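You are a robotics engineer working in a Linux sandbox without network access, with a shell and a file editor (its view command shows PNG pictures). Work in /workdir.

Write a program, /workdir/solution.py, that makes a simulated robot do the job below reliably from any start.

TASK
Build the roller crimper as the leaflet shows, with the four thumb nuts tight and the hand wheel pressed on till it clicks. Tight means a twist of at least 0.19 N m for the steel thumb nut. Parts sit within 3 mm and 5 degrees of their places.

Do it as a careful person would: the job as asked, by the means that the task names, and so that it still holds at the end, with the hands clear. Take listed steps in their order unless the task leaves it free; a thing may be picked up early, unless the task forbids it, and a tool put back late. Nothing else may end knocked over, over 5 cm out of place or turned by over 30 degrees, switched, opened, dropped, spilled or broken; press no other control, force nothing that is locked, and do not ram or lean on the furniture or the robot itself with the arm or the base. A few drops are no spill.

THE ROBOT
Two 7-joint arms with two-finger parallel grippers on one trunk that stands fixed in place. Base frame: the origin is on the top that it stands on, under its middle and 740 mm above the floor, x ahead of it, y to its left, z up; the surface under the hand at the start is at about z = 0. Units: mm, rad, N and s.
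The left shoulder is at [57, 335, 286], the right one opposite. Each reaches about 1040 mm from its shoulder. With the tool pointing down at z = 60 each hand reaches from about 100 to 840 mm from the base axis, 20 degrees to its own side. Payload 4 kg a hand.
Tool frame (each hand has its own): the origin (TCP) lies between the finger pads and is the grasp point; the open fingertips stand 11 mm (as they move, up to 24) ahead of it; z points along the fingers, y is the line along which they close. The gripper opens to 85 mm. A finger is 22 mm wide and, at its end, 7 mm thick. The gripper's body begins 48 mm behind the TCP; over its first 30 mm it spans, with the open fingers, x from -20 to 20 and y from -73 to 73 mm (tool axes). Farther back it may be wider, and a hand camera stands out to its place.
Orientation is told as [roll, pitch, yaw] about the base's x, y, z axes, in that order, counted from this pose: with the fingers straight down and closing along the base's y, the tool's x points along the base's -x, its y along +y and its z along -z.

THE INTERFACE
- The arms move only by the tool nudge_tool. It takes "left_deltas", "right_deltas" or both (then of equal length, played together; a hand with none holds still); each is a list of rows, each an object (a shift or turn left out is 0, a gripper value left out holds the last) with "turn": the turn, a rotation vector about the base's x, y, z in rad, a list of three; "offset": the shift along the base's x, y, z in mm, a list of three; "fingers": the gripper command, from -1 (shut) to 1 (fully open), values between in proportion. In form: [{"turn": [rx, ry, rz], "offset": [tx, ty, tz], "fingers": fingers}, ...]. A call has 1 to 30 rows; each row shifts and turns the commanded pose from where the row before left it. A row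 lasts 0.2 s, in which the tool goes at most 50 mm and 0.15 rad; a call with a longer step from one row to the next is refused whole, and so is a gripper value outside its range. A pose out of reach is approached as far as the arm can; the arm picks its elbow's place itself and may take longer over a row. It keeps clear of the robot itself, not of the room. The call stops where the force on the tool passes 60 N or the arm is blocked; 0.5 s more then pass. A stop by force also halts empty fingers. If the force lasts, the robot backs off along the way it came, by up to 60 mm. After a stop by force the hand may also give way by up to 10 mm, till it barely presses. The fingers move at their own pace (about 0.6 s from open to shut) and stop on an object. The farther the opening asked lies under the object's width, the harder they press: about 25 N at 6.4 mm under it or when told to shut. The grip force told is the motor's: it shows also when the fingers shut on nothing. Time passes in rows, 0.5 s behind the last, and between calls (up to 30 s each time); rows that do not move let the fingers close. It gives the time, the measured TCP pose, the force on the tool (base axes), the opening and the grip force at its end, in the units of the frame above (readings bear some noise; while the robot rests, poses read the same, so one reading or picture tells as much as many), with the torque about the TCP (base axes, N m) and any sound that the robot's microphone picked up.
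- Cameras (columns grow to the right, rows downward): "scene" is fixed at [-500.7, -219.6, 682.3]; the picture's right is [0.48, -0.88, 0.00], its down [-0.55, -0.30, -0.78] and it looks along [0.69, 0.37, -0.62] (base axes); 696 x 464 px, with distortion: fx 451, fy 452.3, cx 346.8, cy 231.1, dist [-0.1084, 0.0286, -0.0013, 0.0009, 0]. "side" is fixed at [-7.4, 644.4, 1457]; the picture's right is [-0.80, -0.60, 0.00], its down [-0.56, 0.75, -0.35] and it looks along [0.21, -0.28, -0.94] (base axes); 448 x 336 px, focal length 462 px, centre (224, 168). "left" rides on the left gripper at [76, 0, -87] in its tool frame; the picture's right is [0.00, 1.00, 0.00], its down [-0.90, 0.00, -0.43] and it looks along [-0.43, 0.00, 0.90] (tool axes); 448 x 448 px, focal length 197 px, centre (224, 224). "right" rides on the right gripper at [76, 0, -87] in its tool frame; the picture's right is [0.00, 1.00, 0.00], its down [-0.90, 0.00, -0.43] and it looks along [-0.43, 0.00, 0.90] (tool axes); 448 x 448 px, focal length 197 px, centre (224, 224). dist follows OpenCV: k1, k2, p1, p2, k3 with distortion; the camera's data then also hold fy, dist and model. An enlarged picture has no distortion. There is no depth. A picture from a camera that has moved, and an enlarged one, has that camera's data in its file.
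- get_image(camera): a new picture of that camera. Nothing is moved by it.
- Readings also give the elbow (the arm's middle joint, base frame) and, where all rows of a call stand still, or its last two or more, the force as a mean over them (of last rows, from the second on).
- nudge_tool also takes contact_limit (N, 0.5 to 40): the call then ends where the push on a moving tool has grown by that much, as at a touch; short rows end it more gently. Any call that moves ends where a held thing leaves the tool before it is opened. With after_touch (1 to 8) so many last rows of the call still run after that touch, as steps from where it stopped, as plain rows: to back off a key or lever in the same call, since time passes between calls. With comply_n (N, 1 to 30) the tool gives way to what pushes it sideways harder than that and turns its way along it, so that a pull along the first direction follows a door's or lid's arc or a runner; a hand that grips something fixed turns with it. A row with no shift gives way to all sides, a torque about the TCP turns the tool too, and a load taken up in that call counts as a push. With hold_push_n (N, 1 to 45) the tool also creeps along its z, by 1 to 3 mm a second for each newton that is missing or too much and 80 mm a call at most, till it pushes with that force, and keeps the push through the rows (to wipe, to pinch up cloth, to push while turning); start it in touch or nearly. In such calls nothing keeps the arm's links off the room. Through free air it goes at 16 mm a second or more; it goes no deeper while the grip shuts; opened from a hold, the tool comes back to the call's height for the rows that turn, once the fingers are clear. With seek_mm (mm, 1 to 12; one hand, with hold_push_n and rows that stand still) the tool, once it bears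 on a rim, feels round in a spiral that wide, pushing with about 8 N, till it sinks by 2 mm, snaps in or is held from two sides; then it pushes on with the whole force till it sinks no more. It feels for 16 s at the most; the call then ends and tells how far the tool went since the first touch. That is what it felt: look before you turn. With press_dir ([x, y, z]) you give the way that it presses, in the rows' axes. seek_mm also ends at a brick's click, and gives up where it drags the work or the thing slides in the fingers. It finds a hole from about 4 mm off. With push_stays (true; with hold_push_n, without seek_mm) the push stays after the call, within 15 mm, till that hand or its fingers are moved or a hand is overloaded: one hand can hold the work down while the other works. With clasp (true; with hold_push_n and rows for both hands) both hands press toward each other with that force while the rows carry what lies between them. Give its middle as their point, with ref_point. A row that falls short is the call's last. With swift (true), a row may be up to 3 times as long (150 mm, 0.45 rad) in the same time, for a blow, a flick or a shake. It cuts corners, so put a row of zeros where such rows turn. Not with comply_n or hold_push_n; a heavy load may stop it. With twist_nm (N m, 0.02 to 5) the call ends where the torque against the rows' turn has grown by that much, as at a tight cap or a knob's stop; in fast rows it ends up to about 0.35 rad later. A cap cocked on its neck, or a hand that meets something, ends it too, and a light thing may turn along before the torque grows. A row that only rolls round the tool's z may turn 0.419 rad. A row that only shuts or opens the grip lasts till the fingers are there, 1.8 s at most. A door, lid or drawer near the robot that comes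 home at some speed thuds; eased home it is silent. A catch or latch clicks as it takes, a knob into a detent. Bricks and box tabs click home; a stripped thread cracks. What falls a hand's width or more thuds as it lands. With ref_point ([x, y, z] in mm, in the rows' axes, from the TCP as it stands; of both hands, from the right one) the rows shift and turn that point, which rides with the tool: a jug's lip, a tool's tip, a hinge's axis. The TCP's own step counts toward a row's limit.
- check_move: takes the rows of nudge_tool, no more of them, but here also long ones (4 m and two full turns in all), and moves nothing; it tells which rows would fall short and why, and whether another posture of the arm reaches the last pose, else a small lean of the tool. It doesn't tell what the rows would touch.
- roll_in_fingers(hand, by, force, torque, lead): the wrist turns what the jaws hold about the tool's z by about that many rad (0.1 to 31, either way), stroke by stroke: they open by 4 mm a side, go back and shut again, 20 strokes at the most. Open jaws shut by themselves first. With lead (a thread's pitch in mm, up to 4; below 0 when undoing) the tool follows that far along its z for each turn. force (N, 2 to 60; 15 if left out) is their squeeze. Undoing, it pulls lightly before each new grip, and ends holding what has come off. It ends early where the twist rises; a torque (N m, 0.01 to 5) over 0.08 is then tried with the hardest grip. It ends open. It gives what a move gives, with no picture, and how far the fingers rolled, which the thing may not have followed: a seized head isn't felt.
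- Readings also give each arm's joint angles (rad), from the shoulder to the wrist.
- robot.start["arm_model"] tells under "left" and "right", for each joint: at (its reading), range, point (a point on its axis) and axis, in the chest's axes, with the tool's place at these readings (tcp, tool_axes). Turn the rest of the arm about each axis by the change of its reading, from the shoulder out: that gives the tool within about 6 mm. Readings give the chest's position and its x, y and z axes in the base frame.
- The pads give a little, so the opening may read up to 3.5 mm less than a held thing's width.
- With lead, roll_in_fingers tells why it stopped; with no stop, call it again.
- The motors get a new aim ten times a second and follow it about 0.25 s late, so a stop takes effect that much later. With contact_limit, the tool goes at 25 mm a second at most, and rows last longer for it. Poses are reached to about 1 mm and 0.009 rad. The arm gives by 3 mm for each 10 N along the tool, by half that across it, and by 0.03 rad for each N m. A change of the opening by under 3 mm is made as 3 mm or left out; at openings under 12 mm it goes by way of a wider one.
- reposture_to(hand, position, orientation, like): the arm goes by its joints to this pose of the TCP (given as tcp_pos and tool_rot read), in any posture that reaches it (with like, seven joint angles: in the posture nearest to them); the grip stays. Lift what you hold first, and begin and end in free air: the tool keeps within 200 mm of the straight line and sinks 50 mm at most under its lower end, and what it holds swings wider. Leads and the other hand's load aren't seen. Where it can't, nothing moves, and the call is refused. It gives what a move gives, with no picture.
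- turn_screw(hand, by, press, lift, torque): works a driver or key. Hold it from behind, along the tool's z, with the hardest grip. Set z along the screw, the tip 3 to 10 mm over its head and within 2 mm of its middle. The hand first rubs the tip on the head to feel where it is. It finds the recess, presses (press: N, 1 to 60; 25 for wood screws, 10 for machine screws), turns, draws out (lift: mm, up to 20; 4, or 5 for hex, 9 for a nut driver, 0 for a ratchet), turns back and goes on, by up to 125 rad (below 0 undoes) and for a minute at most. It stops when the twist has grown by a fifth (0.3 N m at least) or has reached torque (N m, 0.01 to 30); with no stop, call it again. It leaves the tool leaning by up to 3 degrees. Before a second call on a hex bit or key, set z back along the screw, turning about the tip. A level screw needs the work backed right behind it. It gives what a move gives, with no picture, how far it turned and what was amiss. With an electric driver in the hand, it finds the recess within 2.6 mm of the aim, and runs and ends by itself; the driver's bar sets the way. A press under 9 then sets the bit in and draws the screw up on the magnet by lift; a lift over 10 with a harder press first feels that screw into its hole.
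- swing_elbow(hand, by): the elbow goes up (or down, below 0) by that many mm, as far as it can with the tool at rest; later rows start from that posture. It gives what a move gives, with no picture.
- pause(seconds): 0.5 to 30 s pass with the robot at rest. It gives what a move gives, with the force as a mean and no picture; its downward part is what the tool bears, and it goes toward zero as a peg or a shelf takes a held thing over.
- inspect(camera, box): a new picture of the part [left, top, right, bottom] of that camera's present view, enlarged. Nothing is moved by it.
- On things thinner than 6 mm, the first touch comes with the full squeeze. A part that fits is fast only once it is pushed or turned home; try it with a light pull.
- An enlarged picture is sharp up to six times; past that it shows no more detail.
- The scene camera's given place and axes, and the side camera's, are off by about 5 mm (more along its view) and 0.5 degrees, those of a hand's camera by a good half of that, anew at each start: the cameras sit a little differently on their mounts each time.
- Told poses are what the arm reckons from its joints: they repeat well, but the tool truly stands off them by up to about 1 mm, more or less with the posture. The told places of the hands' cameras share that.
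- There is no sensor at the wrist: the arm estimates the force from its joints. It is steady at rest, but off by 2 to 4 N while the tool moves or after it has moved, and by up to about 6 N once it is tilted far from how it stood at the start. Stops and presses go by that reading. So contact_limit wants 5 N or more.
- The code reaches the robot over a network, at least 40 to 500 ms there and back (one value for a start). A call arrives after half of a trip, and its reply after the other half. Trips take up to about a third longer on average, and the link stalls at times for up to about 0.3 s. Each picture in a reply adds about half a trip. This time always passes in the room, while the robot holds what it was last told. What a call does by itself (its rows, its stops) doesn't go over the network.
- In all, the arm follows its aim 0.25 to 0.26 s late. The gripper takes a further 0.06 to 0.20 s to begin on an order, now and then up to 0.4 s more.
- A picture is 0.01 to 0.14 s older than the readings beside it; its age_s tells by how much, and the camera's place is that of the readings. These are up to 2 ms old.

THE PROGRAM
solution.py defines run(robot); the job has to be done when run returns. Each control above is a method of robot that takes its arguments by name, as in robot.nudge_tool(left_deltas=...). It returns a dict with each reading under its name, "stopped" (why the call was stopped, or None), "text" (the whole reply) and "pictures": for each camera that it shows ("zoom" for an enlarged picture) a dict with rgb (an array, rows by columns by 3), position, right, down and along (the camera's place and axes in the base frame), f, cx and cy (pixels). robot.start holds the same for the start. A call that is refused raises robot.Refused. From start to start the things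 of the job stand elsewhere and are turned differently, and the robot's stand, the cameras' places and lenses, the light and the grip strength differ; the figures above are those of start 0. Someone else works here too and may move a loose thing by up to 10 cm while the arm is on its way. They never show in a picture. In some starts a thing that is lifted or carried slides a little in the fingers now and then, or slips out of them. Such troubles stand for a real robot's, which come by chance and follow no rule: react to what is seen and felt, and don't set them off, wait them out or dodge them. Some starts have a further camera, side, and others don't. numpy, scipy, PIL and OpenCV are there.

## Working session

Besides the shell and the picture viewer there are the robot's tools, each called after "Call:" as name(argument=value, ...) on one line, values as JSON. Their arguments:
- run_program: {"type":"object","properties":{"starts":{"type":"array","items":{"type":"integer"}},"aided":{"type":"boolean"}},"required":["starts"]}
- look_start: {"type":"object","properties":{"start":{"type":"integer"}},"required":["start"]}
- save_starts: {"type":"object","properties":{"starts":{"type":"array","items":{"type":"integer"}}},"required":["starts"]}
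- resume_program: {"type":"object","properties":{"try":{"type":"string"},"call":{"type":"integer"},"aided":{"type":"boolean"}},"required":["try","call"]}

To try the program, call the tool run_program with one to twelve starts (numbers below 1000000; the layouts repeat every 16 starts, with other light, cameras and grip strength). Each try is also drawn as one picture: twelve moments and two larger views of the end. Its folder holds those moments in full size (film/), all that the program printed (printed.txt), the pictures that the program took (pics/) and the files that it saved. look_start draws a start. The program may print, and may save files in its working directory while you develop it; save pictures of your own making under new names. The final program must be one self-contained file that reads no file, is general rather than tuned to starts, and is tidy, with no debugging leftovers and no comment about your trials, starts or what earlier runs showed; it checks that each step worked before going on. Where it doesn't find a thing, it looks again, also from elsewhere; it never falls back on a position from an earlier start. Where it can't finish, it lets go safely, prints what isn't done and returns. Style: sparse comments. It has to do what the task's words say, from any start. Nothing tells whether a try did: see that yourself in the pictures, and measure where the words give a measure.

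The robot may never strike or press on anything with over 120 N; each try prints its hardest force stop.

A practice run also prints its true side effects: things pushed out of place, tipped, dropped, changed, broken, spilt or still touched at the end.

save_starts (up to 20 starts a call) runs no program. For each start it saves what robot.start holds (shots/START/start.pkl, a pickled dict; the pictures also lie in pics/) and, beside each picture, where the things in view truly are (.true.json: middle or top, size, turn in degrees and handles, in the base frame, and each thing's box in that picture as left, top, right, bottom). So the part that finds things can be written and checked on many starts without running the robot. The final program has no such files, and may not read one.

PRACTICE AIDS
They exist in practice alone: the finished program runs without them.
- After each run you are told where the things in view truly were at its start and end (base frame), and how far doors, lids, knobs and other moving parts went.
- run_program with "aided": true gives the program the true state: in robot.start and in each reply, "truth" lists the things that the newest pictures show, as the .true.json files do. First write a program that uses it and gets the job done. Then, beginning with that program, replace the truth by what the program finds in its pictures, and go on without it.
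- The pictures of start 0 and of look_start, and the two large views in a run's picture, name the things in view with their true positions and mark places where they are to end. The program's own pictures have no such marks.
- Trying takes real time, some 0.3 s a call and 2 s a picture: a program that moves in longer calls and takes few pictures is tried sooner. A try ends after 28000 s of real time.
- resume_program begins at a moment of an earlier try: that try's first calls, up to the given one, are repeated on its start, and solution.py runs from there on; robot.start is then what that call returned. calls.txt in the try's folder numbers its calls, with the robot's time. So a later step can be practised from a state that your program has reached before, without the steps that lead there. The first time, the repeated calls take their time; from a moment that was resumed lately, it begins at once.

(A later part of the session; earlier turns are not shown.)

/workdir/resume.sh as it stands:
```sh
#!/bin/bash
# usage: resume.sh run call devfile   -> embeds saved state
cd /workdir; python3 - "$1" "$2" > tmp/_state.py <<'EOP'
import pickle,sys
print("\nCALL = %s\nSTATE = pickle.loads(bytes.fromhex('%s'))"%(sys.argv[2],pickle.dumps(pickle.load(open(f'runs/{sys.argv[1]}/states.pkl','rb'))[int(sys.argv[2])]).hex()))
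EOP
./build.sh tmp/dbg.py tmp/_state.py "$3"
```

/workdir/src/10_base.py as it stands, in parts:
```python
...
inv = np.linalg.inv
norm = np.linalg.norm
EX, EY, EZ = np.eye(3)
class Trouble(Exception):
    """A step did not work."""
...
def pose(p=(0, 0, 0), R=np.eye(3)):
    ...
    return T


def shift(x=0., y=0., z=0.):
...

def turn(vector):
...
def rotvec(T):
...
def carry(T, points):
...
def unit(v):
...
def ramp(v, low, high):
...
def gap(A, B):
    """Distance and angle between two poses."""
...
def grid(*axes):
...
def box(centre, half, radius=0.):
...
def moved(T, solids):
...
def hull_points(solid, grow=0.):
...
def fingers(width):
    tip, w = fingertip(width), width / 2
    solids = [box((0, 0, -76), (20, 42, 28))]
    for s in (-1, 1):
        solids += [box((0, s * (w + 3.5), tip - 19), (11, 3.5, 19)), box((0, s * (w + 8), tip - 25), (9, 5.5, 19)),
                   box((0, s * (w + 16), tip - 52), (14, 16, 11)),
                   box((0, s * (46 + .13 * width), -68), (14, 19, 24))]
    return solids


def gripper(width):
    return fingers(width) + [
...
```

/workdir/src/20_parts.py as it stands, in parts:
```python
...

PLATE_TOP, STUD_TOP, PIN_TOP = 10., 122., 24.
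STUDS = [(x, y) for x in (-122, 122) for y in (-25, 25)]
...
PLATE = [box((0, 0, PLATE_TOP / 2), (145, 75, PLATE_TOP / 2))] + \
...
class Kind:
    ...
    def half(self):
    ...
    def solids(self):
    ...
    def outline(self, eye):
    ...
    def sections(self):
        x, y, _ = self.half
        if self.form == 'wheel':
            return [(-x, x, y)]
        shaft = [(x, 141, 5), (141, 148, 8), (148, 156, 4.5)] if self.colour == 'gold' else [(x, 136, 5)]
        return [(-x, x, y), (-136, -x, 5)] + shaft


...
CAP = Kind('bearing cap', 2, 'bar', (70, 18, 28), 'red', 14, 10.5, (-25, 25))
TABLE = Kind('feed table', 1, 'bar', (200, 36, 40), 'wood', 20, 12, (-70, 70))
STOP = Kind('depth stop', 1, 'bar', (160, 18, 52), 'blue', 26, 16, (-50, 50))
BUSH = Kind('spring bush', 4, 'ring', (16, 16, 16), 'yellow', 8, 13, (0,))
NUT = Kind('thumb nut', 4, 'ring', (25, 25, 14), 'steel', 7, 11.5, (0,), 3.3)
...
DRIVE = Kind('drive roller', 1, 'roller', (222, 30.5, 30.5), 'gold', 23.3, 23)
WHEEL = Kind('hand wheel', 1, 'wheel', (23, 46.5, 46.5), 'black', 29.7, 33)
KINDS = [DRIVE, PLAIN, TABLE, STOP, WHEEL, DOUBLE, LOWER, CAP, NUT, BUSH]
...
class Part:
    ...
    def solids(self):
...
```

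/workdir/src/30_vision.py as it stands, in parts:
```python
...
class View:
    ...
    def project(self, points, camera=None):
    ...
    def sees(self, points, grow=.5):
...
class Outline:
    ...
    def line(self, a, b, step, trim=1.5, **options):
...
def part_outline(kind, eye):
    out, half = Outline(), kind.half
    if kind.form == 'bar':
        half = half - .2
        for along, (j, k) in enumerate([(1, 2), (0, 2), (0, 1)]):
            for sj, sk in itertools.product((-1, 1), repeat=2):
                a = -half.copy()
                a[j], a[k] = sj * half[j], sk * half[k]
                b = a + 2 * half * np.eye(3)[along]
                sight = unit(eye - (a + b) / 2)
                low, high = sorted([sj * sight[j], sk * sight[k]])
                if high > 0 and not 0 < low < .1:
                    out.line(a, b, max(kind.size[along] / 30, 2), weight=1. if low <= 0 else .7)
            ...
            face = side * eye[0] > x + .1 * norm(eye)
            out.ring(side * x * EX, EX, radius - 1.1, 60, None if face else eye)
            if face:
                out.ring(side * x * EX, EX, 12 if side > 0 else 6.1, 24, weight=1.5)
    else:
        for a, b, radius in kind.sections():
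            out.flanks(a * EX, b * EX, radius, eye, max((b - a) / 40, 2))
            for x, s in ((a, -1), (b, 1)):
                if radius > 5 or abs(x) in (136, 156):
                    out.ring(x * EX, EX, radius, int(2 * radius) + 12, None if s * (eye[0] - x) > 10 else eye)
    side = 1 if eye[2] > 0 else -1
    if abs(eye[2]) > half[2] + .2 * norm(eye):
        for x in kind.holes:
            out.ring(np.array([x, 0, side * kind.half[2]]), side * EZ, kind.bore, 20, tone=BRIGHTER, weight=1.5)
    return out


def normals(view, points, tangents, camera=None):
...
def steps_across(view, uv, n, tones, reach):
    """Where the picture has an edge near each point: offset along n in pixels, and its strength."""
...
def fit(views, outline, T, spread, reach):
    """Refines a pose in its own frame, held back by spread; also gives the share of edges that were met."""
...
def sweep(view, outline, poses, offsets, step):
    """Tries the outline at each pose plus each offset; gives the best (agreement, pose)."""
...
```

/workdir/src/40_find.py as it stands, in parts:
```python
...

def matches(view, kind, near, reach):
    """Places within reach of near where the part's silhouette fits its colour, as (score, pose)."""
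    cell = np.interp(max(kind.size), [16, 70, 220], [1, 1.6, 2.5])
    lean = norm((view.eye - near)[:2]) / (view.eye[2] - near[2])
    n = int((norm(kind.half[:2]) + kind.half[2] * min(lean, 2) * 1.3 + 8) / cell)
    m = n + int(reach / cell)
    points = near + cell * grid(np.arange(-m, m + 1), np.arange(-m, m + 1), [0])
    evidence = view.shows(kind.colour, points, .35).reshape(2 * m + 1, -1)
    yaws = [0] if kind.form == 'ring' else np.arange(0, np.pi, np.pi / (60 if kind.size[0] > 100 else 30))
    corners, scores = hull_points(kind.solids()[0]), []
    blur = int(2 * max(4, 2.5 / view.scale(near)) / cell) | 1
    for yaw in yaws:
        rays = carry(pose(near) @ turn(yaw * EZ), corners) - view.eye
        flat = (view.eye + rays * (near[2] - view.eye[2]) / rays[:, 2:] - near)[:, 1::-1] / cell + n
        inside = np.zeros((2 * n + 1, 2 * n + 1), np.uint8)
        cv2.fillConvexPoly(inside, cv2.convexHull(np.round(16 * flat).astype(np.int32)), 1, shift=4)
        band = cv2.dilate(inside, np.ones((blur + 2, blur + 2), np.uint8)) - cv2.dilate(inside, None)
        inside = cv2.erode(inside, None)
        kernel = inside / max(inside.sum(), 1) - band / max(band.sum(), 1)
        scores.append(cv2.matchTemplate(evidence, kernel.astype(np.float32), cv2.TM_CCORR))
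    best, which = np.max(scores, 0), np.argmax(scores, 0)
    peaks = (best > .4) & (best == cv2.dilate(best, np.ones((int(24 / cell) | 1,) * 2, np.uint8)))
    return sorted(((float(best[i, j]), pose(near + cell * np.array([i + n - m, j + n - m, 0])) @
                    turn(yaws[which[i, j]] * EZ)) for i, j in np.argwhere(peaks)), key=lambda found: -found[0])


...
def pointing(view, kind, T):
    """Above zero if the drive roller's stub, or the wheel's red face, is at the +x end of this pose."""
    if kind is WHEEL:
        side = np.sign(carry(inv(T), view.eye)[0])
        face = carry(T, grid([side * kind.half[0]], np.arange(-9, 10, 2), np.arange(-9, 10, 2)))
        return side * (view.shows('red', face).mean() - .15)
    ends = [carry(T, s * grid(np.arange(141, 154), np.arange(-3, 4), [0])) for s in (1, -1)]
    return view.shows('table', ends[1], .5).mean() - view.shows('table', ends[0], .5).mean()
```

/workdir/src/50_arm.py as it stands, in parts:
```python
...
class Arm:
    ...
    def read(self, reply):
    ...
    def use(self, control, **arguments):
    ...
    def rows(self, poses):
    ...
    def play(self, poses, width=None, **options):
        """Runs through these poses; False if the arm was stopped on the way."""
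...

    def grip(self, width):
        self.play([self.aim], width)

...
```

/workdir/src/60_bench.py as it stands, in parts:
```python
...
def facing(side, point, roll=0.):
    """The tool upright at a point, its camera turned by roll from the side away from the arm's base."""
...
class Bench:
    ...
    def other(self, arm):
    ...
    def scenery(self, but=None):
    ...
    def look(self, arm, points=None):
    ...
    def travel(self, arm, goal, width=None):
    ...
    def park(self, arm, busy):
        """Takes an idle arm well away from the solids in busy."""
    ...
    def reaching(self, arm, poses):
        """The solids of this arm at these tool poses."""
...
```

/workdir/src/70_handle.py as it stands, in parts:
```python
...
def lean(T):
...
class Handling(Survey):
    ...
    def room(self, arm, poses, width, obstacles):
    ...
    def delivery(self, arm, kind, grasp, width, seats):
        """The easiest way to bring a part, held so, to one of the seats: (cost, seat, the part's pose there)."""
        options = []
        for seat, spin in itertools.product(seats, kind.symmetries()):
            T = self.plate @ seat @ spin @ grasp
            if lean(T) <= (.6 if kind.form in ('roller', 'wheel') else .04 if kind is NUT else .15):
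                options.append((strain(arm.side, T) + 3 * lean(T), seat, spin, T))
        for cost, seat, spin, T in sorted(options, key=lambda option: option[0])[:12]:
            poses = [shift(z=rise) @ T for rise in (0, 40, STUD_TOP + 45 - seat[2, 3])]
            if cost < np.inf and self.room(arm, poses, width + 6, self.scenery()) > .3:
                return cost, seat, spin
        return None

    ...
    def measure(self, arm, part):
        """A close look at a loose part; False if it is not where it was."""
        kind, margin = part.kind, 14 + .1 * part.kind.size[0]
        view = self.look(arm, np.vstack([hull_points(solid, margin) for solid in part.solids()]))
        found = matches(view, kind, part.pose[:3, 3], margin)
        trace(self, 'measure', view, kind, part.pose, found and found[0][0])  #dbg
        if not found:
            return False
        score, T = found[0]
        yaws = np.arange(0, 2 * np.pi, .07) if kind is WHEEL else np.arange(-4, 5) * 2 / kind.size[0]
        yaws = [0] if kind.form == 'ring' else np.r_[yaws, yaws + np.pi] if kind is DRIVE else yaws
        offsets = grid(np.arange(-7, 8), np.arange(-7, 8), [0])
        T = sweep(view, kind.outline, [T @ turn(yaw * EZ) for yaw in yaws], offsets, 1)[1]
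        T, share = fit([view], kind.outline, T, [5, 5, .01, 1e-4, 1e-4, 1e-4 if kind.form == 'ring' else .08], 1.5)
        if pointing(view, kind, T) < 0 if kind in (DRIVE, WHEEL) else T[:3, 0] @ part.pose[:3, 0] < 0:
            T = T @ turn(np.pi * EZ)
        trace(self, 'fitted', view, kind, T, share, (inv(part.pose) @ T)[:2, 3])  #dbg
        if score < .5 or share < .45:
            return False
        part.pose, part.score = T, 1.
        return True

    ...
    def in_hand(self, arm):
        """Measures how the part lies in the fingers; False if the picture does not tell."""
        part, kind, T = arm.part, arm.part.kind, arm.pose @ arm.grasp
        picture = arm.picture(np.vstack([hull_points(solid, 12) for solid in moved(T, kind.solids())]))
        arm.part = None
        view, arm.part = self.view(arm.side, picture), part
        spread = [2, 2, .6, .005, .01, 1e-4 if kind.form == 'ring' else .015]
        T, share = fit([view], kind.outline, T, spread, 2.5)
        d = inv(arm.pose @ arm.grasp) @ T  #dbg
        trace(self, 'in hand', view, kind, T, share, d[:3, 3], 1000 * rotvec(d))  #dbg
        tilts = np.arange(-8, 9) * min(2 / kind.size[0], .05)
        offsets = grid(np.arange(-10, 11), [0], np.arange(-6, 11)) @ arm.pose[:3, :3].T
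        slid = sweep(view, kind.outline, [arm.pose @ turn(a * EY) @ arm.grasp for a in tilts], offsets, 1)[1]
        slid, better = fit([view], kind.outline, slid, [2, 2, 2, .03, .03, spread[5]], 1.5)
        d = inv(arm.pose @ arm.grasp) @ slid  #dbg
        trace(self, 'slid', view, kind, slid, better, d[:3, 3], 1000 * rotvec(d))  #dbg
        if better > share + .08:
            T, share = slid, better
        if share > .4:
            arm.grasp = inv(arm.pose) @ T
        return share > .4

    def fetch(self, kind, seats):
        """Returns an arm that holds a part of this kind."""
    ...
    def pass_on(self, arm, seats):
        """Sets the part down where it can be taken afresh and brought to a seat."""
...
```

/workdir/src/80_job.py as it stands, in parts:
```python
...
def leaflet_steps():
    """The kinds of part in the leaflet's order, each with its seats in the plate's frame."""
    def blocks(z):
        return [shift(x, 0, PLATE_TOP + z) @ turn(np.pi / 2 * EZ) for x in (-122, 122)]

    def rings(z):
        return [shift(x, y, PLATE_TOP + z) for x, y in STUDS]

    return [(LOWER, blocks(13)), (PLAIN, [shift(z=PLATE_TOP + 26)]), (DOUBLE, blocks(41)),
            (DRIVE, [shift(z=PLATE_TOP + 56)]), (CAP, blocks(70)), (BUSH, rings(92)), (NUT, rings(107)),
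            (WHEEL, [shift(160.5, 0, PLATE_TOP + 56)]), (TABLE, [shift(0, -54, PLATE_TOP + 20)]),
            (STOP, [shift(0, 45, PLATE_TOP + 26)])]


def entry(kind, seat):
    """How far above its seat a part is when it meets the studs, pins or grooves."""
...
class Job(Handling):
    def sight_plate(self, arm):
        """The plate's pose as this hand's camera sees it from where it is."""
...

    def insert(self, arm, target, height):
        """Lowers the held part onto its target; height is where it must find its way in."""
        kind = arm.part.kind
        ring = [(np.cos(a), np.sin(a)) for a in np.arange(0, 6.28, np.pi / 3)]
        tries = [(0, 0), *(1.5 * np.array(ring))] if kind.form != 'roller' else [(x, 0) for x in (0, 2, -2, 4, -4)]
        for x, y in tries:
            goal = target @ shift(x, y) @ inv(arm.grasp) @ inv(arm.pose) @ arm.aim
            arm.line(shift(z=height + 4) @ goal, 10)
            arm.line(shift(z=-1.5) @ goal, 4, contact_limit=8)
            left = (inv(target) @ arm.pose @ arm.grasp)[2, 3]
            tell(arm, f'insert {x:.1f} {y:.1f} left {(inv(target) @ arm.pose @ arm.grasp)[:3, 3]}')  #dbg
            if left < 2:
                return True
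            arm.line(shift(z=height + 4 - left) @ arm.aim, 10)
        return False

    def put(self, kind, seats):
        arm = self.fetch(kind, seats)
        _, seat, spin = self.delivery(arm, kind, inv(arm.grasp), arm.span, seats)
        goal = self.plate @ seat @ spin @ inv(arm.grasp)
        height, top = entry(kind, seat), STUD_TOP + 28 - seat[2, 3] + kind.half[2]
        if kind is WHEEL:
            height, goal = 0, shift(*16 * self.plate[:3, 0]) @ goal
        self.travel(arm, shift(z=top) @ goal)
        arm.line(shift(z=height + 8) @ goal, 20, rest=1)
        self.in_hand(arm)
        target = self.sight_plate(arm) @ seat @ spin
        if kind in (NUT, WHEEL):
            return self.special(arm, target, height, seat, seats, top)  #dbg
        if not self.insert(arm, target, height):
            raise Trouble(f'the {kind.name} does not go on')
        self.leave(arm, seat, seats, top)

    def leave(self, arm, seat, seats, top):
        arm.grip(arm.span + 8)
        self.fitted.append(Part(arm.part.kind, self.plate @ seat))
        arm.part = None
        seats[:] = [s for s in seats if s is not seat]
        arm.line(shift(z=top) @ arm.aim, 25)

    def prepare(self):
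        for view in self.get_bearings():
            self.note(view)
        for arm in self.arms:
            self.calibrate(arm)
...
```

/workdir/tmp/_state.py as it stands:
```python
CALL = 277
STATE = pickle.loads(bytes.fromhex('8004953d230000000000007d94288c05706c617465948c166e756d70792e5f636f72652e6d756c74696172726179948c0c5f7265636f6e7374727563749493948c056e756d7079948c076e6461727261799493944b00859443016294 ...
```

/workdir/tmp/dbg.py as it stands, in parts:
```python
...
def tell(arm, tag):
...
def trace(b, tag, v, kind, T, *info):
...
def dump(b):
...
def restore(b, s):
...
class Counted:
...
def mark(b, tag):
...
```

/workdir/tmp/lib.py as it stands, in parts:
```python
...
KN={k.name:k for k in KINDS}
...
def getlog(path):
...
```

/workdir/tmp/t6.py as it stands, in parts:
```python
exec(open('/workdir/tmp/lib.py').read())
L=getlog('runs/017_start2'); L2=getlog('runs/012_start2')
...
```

View /workdir/tmp/a.png

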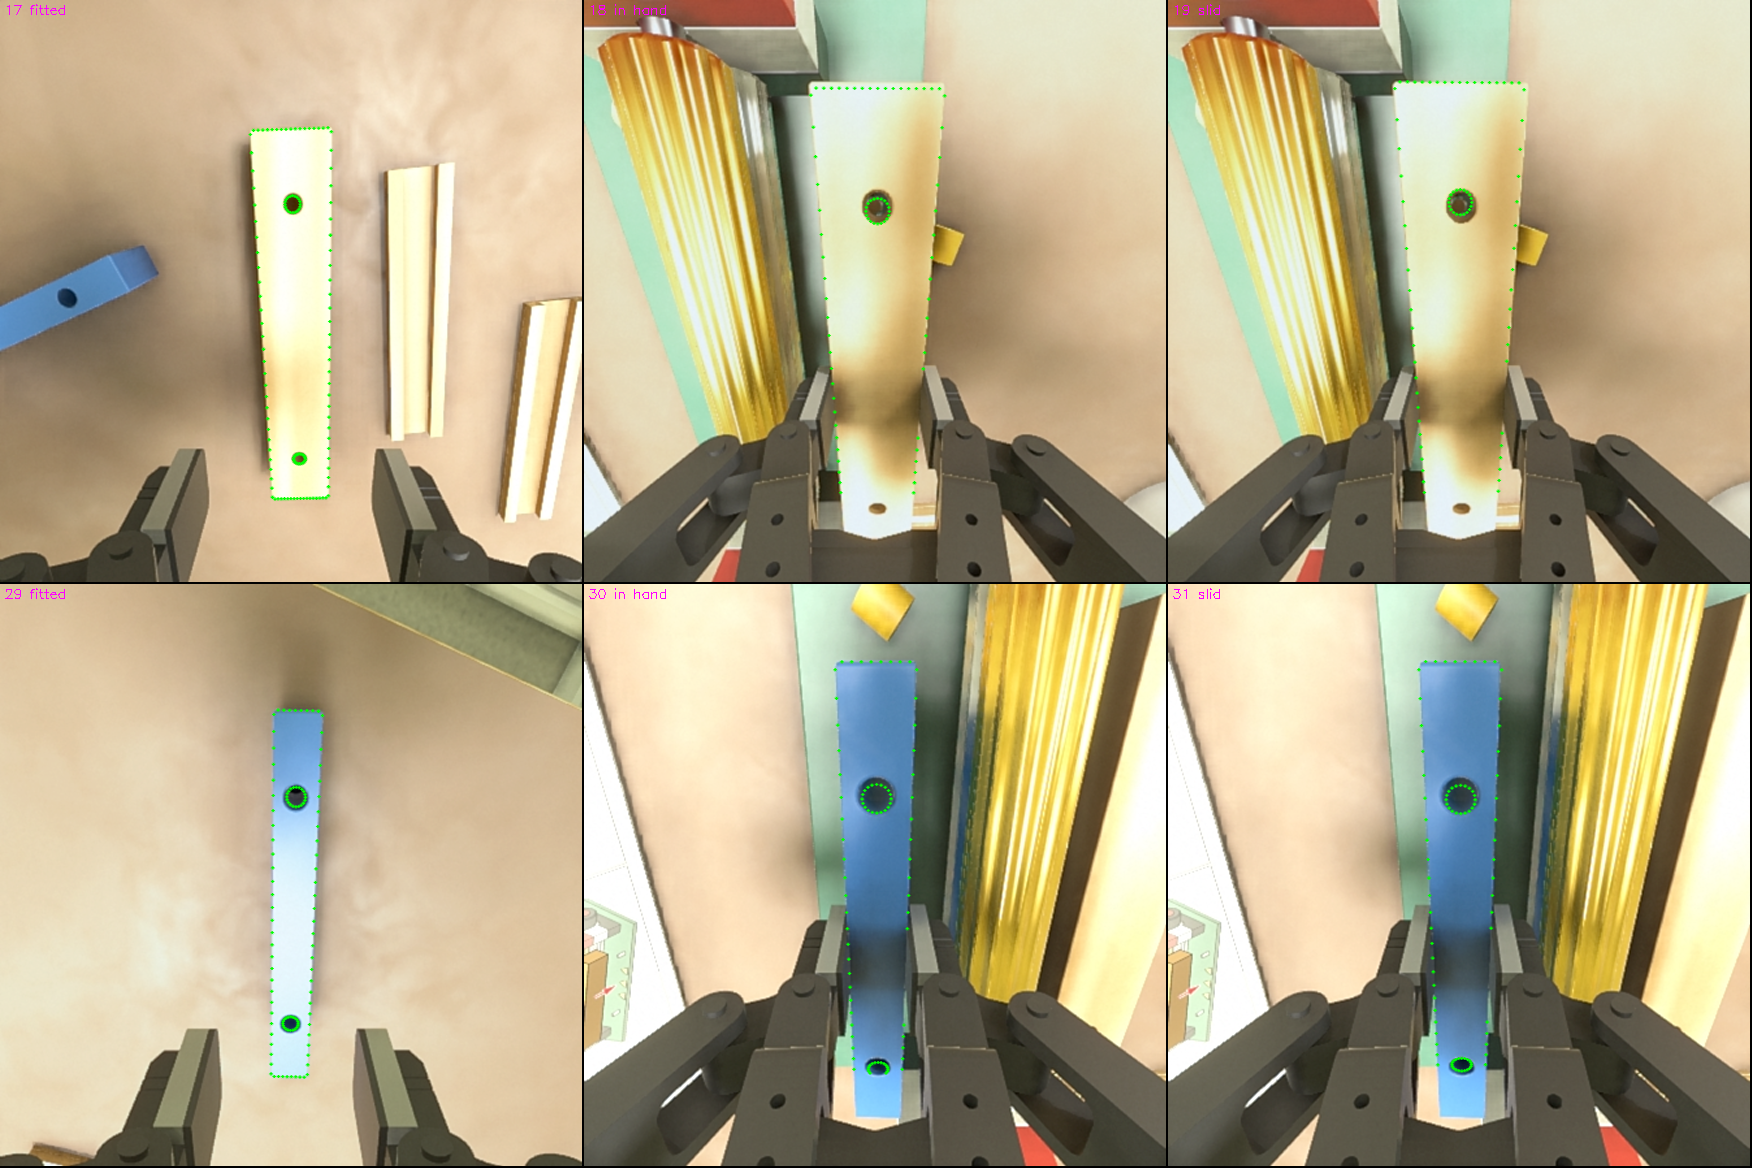

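```bash
cd /workdir && cat > tmp/t7.py <<'EOF'
exec(open('/workdir/tmp/lib.py').read())
import dataclasses
def dims(entries):
    """joint least squares over poses (x,y,yaw) and dims (length,width,hole,bore) by re-fitting on a small grid"""
    for e in entries:
        kind=KN[e['kind']]; v=e['v']; T=e['T']; x=np.zeros(7)
        def model(x): 
            k=dataclasses.replace(kind,size=(kind.size[0]+x[3],kind.size[1]+x[4],kind.size[2]),holes=tuple(h+np.sign(h)*x[5] for h in kind.holes),bore=(4.5 if kind in (TABLE,STOP) else kind.bore)+x[6])
            Tx=T@shift(x[0],x[1])@turn(x[2]*EZ); rows=np.vstack(k.outline(eye).pieces); return carry(Tx,rows[:,:3]),rows[:,3:6]@Tx[:3,:3].T,rows[:,6:9],rows[:,9]
        eye=carry(inv(T),v.eye)
        for reach in (4,3,2,1.5,1.5):
            p,t,tone,w=model(x); ok=v.sees(p); uv,n=normals(v,p,t); off,st=steps_across(v,uv,n,tone,reach)
            J=[]
            for j in range(7):
                for h in (1e-5,-1e-5):
                    q=model(x+h*np.eye(7)[j])[0]
                    if len(q)==len(p): J.append(((v.project(q)-uv)*n).sum(1)/h); break
            J=np.array(J).T; W=w*ok*ramp(st,3,14)/(1+(off/(.3*reach+.15))**2)**1.5
            x=x+np.linalg.solve(J.T@(W[:,None]*J)+.05*np.eye(7),J.T@(W*off))
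        print(e['tag'],kind.name,'dlen %.2f dwid %.2f dhole %.2f dbore %.2f'%tuple(x[3:]))
for run in sys.argv[1:]:
    L=getlog(run); dims([e for e in L if e['tag'] in('fitted',) and KN[e['kind']].form=='bar'])
EOF
python3 tmp/t7.py runs/017_start2 runs/012_start2
```

```text
fitted feed table dlen 0.11 dwid 0.53 dhole -0.02 dbore -0.12
fitted feed table dlen -0.13 dwid 0.44 dhole -0.04 dbore -0.16
fitted depth stop dlen 0.35 dwid 0.16 dhole -0.17 dbore 0.20
fitted depth stop dlen 0.37 dwid 0.17 dhole -0.13 dbore 0.18
fitted lower bearing block dlen 0.04 dwid 0.05 dhole 0.03 dbore -0.02
fitted lower bearing block dlen 0.41 dwid 0.02 dhole -0.03 dbore 0.24
fitted double bearing block dlen 0.39 dwid 0.50 dhole 0.02 dbore -0.01
fitted double bearing block dlen 2.59 dwid 0.50 dhole -0.51 dbore 0.30
fitted double bearing block dlen 0.47 dwid 0.51 dhole 0.07 dbore -0.02
fitted bearing cap dlen 0.25 dwid 0.30 dhole 0.02 dbore 0.05
fitted bearing cap dlen 0.13 dwid 0.32 dhole 0.03 dbore -0.01
```

```bash
cd /workdir && python3 - <<'EOF'
def sub(path, *pairs):
    s=open(path).read()
    for a,b in pairs:
        assert a in s,(path,a)
        s=s.replace(a,b)
    open(path,'w').write(s)
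open('tmp/ed.py','w').write('''def sub(path, *pairs):
    path='/workdir/'+path; s=open(path).read()
    for a,b in pairs:
        assert a in s,(path,a)
        s=s.replace(a,b)
    open(path,'w').write(s)
def between(path,a,b,new):
    path='/workdir/'+path; s=open(path).read(); i=s.index(a); j=len(s) if b is None else s.index(b,i)
    open(path,'w').write(s[:i]+new+s[j:])
''')
sub('src/20_parts.py',
 ("12, (-70, 70))","12, (-70, 70), 4.4)"),("16, (-50, 50))","16, (-50, 50), 4.6)"),
 ("[(x, 141, 5), (141, 148, 8), (148, 156, 4.5)]","[(x, 135, 5), (135, 143, 8), (143, STUB_END, 5)]"),
 ("STUD_TOP, PIN_TOP = 10., 122., 24.","STUD_TOP, PIN_TOP, STUB_END = 10., 122., 24., 155."),
 ("(23, 46.5, 46.5), 'black', 29.7, 33","(23, 46.2, 46.2), 'black', 30.3, 33"))
sub('src/30_vision.py',("        half = half - .2\n",""),("in (136, 156)","in (136, STUB_END)"))
sub('src/10_base.py',("""                   box((0, s * (46 + .13 * width), -68), (14, 19, 24))]
""","""                   box((0, s * (46 + .13 * width), -68), (14, 19, 24))]
        root, end = np.array([0, 13.2 * s, -77.5]), np.array([0, s * (w + 7.7), tip - 44.5])
        solids.append((pose((root + end) / 2, np.column_stack([EX, np.cross(unit(end - root), EX), unit(end - root)])),
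                       np.array([19.5, 6, norm(end - root) / 2 + 6]), 0))
"""))
sub('src/40_find.py',("def matches(view, kind, near, reach):","def matches(view, kind, near, reach, least=.4):"),("(best > .4)","(best > least)"),
 ("np.arange(141, 154)","np.arange(139, 153)"))
exec(open('tmp/ed.py').read())
between('src/70_handle.py',"        found = matches(view, kind, part.pose","        if pointing(",'''        found = matches(view, kind, part.pose[:3, 3], margin, .2)
        trace(self, 'measure', view, kind, part.pose, found and found[0][0])  #dbg
        if not found:
            return False
        yaws = np.arange(0, 2 * np.pi, .07) if kind is WHEEL else np.arange(-4, 5) * 2 / kind.size[0]
        yaws = [0] if kind.form == 'ring' else np.r_[yaws, yaws + np.pi] if kind is DRIVE else yaws
        poses = [T @ turn(yaw * EZ) for T in (found[0][1], part.pose) for yaw in yaws]
        T = sweep(view, kind.outline, poses, grid(np.arange(-7, 8), np.arange(-7, 8), [0]), 1)[1]
        T, share = fit([view], kind.outline, T, [5, 5, .01, 1e-4, 1e-4, 1e-4 if kind.form == 'ring' else .08], 1.5)
''')
sub('src/70_handle.py',("if score < .5 or share < .45:","if share < (.45 if found[0][0] > .5 else .6):"),
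 ("self.room(arm, poses, width + 6, self.scenery()) > .3:","self.room(arm, poses, width + 6, self.scenery()) > (9 if kind is WHEEL else .3):"))
between('src/70_handle.py',"        spread = [2, 2, .6,","        if share > .4:",'''        spin, axes = 1e-4 if kind.form == 'ring' else .015, arm.pose[:3, :3].T
        T = sweep(view, kind.outline, [T], grid(np.arange(-4, 4.1, .5), (-.7, 0, .7), [0]) @ axes, .7)[1]
        T, share = fit([view], kind.outline, T, [2, 2, .6, .005, .01, spin], 1.5)
        d = inv(arm.pose @ arm.grasp) @ T  #dbg
        trace(self, 'in hand', view, kind, T, share, d[:3, 3], 1000 * rotvec(d))  #dbg
        tilted = [arm.pose @ turn(a * min(2 / kind.size[0], .05) * EY) @ arm.grasp for a in range(-8, 9)]
        slid = sweep(view, kind.outline, tilted, grid(np.arange(-10, 11), [0], np.arange(-6, 11)) @ axes, 1)[1]
        slid, better = fit([view], kind.outline, slid, [2, 2, 2, .01, .03, spin], 1.5)
        d = inv(arm.pose @ arm.grasp) @ slid  #dbg
        trace(self, 'slid', view, kind, slid, better, d[:3, 3], 1000 * rotvec(d))  #dbg
        if better > share + .1:
            T, share = slid, better
''')
sub('src/50_arm.py',("    def grip(self, width):",'''    def settle(self, goal):
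        """Brings the tool itself to a pose, whatever load has been bending the arm."""
        for _ in range(4):
            if gap(self.pose, goal)[0] > .7:
                self.aim = pose(self.pose[:3, 3], self.aim[:3, :3])
                self.line(pose(goal[:3, 3], self.aim[:3, :3]), 2)

    def push(self, force, direction, rows=6, **options):
        self.play([self.aim] * rows, hold_push_n=force, press_dir=list(map(float, direction)), **options)

    def grip(self, width):'''))
sub('src/80_job.py',("shift(160.5, 0,","shift(154.5, 0,"))
between('src/80_job.py',"    def insert(self","    def prepare(",'''    def insert(self, arm, target, height):
        """Lowers the held part onto its target; height is where it must find its way in."""
        def left():
            return (inv(target) @ arm.pose @ arm.grasp)[2, 3]

        kind = arm.part.kind
        depth = height - 3.5 if kind is NUT else 1.5
        around = [(np.cos(a), np.sin(a)) for a in np.arange(0, 6.28, np.pi / 3)]
        tries = [(x, 0) for x in (0, 2, -2, 4, -4)] if kind.form == 'roller' else [(0, 0), *(1.6 * np.array(around))]
        for x, y in tries:
            goal = target @ shift(x, y) @ inv(arm.grasp) @ inv(arm.pose) @ arm.aim
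            arm.line(shift(z=height + 4) @ goal, 10)
            arm.line(shift(z=height - 8 if kind is NUT else -1.5) @ goal, 2 if kind is NUT else 4, contact_limit=8)
            tell(arm, f'insert {x:.1f} {y:.1f} left {(inv(target) @ arm.pose @ arm.grasp)[:3, 3]}')  #dbg
            for limit in (12, 18):
                if depth < left() < height - 4:
                    arm.line(shift(z=-left() - 1) @ arm.aim, 3, contact_limit=limit)
                    tell(arm, f'  on {(inv(target) @ arm.pose @ arm.grasp)[:3, 3]}')  #dbg
            if depth < left() < height + 3:
                arm.push(7, -EZ)
                tell(arm, f'  push {(inv(target) @ arm.pose @ arm.grasp)[:3, 3]}')  #dbg
            if left() < depth + .5:
                return
            if left() < height - 4:
                arm.line(shift(z=-left() - 1) @ arm.aim, 4, contact_limit=10)
                tell(arm, f'  on {(inv(target) @ arm.pose @ arm.grasp)[:3, 3]}')  #dbg
                if left() < 2:
                    return
            arm.line(shift(z=height + 4 - left()) @ arm.aim, 10)
        arm.line(shift(z=10) @ arm.aim, 10)
        raise Trouble(f'the {kind.name} does not go on')

    def tighten(self, arm, target):
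        """Runs down a nut that sits on its stud, until the twist has twice risen to the torque."""
        low = (target @ inv(arm.grasp))[2, 3]
        start = facing(arm.side, np.r_[target[:2, 3], arm.pose[2, 3]], -1.3)
        arm.part = None
        arm.grip(arm.span + 10)
        rolled = stops = 0
        for _ in range(14):
            arm.line(shift(z=max(arm.pose[2, 3], low) - start[2, 3]) @ start)
            arm.use('roll_in_fingers', by=2 if stops else 7.5, force=20, torque=.35 if rolled < 52 else .26, lead=1)
            rolled += arm.reply['fingers rolled']
            stops = stops + 1 if 'torque' in (arm.reply['stopped'] or '') else 0
            tell(arm, f'rolled {rolled:.1f} left {arm.pose[2, 3] - low:.1f} q {arm.q}')  #dbg
            if stops == 2:
                break
        if stops < 2 or arm.pose[2, 3] > low + 3:
            raise Trouble('a thumb nut does not come tight')

    def press_on(self, arm, target):
        """Slides the wheel over the drive roller's stub and presses until it clicks."""
        def left():
            return (inv(target) @ arm.pose @ arm.grasp)[0, 3]

        out = target[:3, 0]
        goal = target @ inv(arm.grasp) @ inv(arm.pose) @ arm.aim
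        arm.line(shift(*17 * out) @ goal, 10)
        arm.line(shift(*-3 * out) @ goal, 2, contact_limit=7)
        tell(arm, f'wheel {(inv(target) @ arm.pose @ arm.grasp)[:3, 3]}')  #dbg
        if left() > 6:
            arm.push(10, -out, seek_mm=5)
            tell(arm, f'seek {(inv(target) @ arm.pose @ arm.grasp)[:3, 3]}')  #dbg
        for force in (15, 22, 30, 38):
            if 'heard' in arm.reply['text'] or left() > 8:
                break
            arm.push(force, -out, 8)
            tell(arm, f'press {force} {(inv(target) @ arm.pose @ arm.grasp)[:3, 3]}')  #dbg
        if 'heard' not in arm.reply['text'] or left() > 8:
            arm.line(shift(*(20 - left()) * out) @ arm.aim, 4)
            raise Trouble('the hand wheel does not click on')
        # The press has taken up the roller's end play.
        arm.settle(shift(*2 * out) @ arm.pose)
        tell(arm, f'settled {(inv(target) @ arm.pose @ arm.grasp)[:3, 3]}')  #dbg

    def confirm(self, arm, part):
        kind = part.kind
        view = self.look(arm, np.vstack([hull_points(solid, 12) for solid in part.solids()]))
        view.blind += [solid for other in self.fitted if other is not part for solid in other.solids()] + moved(self.plate, PLATE)
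        T = sweep(view, kind.outline, [part.pose], grid(*[np.arange(-4, 5)] * 2, [0]), 1)[1]
        T, share = fit([view], kind.outline, T, [2, 2, 1, .01, .01, 1e-4 if kind.form == 'ring' else .02], 1.5)
        d = inv(part.pose) @ T  #dbg
        trace(self, 'confirm', view, kind, T, share, d[:3, 3], 1000 * rotvec(d))  #dbg

    def put(self, kind, seats):
        """Fits one part, or at least brings it nearer; a filled seat is taken off the list."""
        arm = next((arm for arm in self.arms if arm.part), None) or self.fetch(kind, seats)
        way = self.delivery(arm, kind, inv(arm.grasp), arm.span, seats)
        if not way:
            return self.pass_on(arm, seats)
        _, seat, spin = way
        goal = self.plate @ seat @ spin @ inv(arm.grasp)
        height, top = entry(kind, seat), STUD_TOP + 28 - seat[2, 3] + kind.half[2]
        if kind is WHEEL:
            height, goal = -4, shift(*24 * self.plate[:3, 0]) @ goal
        self.park(self.other(arm), self.reaching(arm, [goal, shift(z=top) @ goal]))
        self.travel(arm, shift(z=top) @ goal)
        arm.line(shift(z=height + 12) @ goal, 20, rest=1)
        self.in_hand(arm)
        if not self.delivery(arm, kind, inv(arm.grasp), arm.span, [seat]):
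            arm.line(shift(z=top) @ goal, 20)
            return self.pass_on(arm, seats)
        target = self.sight_plate(arm) @ seat @ spin
        if kind is WHEEL:
            self.press_on(arm, target)
        else:
            self.insert(arm, target, height)
        seats[:] = [s for s in seats if s is not seat]
        self.fitted.append(Part(kind, self.plate @ seat))
        if kind is NUT:
            self.tighten(arm, target)
        else:
            arm.part = None
            arm.grip(arm.span + 8)
        arm.line(shift(z=top) @ arm.aim, 25)
        self.confirm(arm, self.fitted[-1])

    def recover(self):
        """Takes the hands straight up, out from among the parts."""
        for arm in self.arms:
            if arm.part and arm.width < arm.span - 5:
                arm.part = None
            arm.aim = arm.pose
            if arm.pose[2, 3] < 180 and lean(arm.pose) < .3:
                arm.line(shift(z=200 - arm.pose[2, 3]) @ arm.aim, 15)

    def build(self, steps):
        for kind, seats in steps:
            for _ in range(len(seats) + 6):
                try:
                    if seats:
                        mark(self, kind.name)  #dbg
                        self.put(kind, seats)
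                except (Trouble, self.robot.Refused) as trouble:
                    print(f'Trying again: {trouble}.')
                    self.recover()
            if seats:
                raise Trouble(f'the {kind.name} could not be fitted')

''')
EOF
cat > tmp/x6.py <<'EOF'
def run(robot):
    b = Job(Counted(robot, CALL)); restore(b, STATE)
    try:
        b.build([(kind, [s for s in seats if not any(p.kind is kind and gap(p.pose, b.plate @ s)[0] < 5 for p in b.fitted)]) for kind, seats in leaflet_steps()])
    finally:
        dump(b)
EOF
cat > tmp/x5.py <<'EOF'
def run(robot):
    b = Job(Counted(robot))
    try:
        b.prepare()
        b.build(leaflet_steps())
    finally:
        dump(b)
EOF
./resume.sh 012_start2 277 tmp/x6.py
```

```text
1510 solution.py
```

Call:
resume_program(try="012_start2", call=277)

```text
start 2: the program crashed; ended at 1575 s after 145 calls; force stops 0; side effects: none; picture: runs/018_start2/film.png
truly, at the start (base frame, mm): lower bearing block middle [180.0, -86.0, 13.0], turned -49.0 degrees; lower bearing block middle [494.0, -191.0, 13.0], turned -61.0 degrees; plain roller middle [296.0, 334.0, 23.0], turned -86.0 degrees; double bearing block middle [242.0, -327.0, 15.0], turned 70.0 degrees; double bearing block middle [486.0, -20.0, 15.0], turned -151.0 degrees; drive roller middle [380.0, 420.0, 23.0], turned -87.0 degrees; bearing cap middle [352.0, -284.0, 14.0], turned 62.0 degrees; bearing cap middle [543.0, -265.0, 14.0], turned -32.0 degrees; spring bush middle [437.0, -122.0, 8.0], turned -145.0 degrees; spring bush middle [230.0, 49.0, 8.0], turned 64.0 degrees; spring bush middle [484.0, -134.0, 8.0], turned -153.0 degrees; spring bush middle [196.0, -177.0, 8.0], turned 37.0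 degrees; feed table middle [366.0, 491.0, 20.0], turned -1.0 degrees; depth stop middle [383.0, 648.0, 26.0], turned -70.0 degrees; steel thumb nut middle [111.0, -170.0, 7.0], turned 0.0 degrees; steel thumb nut middle [246.0, -103.0, 7.0], turned 30.0 degrees
truly, at the end (base frame, mm): lower bearing block middle [368.0, 272.0, 23.0], turned 90.0 degrees; lower bearing block middle [368.0, 28.0, 23.0], turned -90.0 degrees; plain roller middle [367.0, 149.0, 36.0], turned 180.0 degrees; double bearing block middle [368.0, 28.0, 51.0], turned 90.0 degrees; double bearing block middle [367.0, 272.0, 51.0], turned -90.0 degrees; drive roller middle [368.0, 141.0, 66.0], turned -180.0 degrees; bearing cap middle [367.0, 273.0, 80.0], turned 90.0 degrees; bearing cap middle [368.0, 29.0, 80.0], turned -90.0 degrees; spring bush middle [342.0, 272.0, 102.0], turned -115.0 degrees; spring bush middle [392.0, 272.0, 102.0], turned 113.0 degrees; spring bush middle [393.0, 29.0, 102.0], turned -145.0 degrees; spring bush middle [343.0, 29.0, 102.0], turned 68.0 degrees; feed table middle [366.0, 491.0, 20.0], turned -1.0 degrees; depth stop middle [383.0, 648.0, 26.0], turned -70.0 degrees; steel thumb nut middle [393.0, 28.0, 117.0], turned 16.0 degrees; steel thumb nut middle [392.0, 272.0, 117.0], turned 49.0 degrees
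q [ 1.3   0.58 -0.61  1.74  0.4   0.95  2.14] 1415.8 err [0. 0. 0.] [ 0. -0.  0.] z 139.7 F [ 0.3 -0.1  0.8] w 37.4  ['fingers rolled: 7.505', 'strokes: 4']
   rolled 22.5 left 3.5 q [ 1.32  0.58 -0.62  1.75  0.4   0.93  2.15] 1452.6 err [0. 0. 0.] [ 0.  0. -0.] z 139.0 F [ 1.4  0.9 -0.1] w 37.4  ['fingers rolled: 7.505', 'strokes: 4']
   rolled 30.0 left 2.4 q [ 1.29  0.58 -0.59  1.75  0.41  0.94  2.14] 1489.4 err [0. 0. 0.] [ 0. -0.  0.] z 137.9 F [ 0.6 -0.2  0.4] w 37.1  ['fingers rolled: 7.505', 'strokes: 4']
   rolled 37.5 left 0.4 q [ 1.29  0.59 -0.6   1.74  0.4   0.94  2.14] 1526.5 err [0. 0. 0.] [ 0.  0. -0.] z 135.9 F [ 1.4 -0.6 -0.8] w 37.4  ['fingers rolled: 7.505', 'strokes: 4']
   rolled 38.3 left 0.7 q [ 1.08  0.54 -0.27  1.74  0.18  0.89  1.2 ] 1544.2 err [0. 0. 0.] [-0. -0. -0.] z 136.2 F [ 1.6 -0.7 -0.4] w 37.1 the twist at the wrist rose to the torque asked for ['fingers rolled: 0.82', 'strokes: 2']
   rolled 38.4 left 0.3 q [ 1.08  0.54 -0.27  1.74  0.19  0.89  1.24] 1556.6 err [0. 0. 0.] [-0.  0. -0.] z 135.8 F [-0.7  1.3  0.1] w 36.3 the twist at the wrist rose to the torque asked for ['fingers rolled: 0.017', 'strokes: 2']
   confirm 22 0.73 [0.31 1.31 0.63] [ 4.44 -4.57 -0.  ]
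## hand wheel call 404
Trying again: no hand wheel is found within reach.
## hand wheel call 405
Trying again: no hand wheel is found within reach.
## hand wheel call 410
Trying again: no hand wheel is found within reach.
## hand wheel call 412
Trying again: no hand wheel is found within reach.
## hand wheel call 414
Trying again: no hand wheel is found within reach.
## hand wheel call 416
Trying again: no hand wheel is found within reach.
## hand wheel call 420
Trying again: no hand wheel is found within reach.
Traceback (most recent call last):
  File "solution.py", line 1508, in run
    b.build([(kind, [s for s in seats if not any(p.kind is kind and gap(p.pose, b.plate @ s)[0] < 5 for p in b.fitted)]) for kind, seats in leaflet_steps()])
    ~~~~~~~^^^^^^^^^^^^^^^^^^^^^^^^^^^^^^^^^^^^^^^^^^^^^^^^^^^^^^^^^^^^^^^^^^^^^^^^^^^^^^^^^^^^^^^^^^^^^^^^^^^^^^^^^^^^^^^^^^^^^^^^^^^^^^^^^^^^^^^^^^^^^^^^^^
  File "solution.py", line 1457, in build
    raise Trouble(f'the {kind.name} could not be fitted')
<run_path>.Trouble: the hand wheel could not be fitted
```

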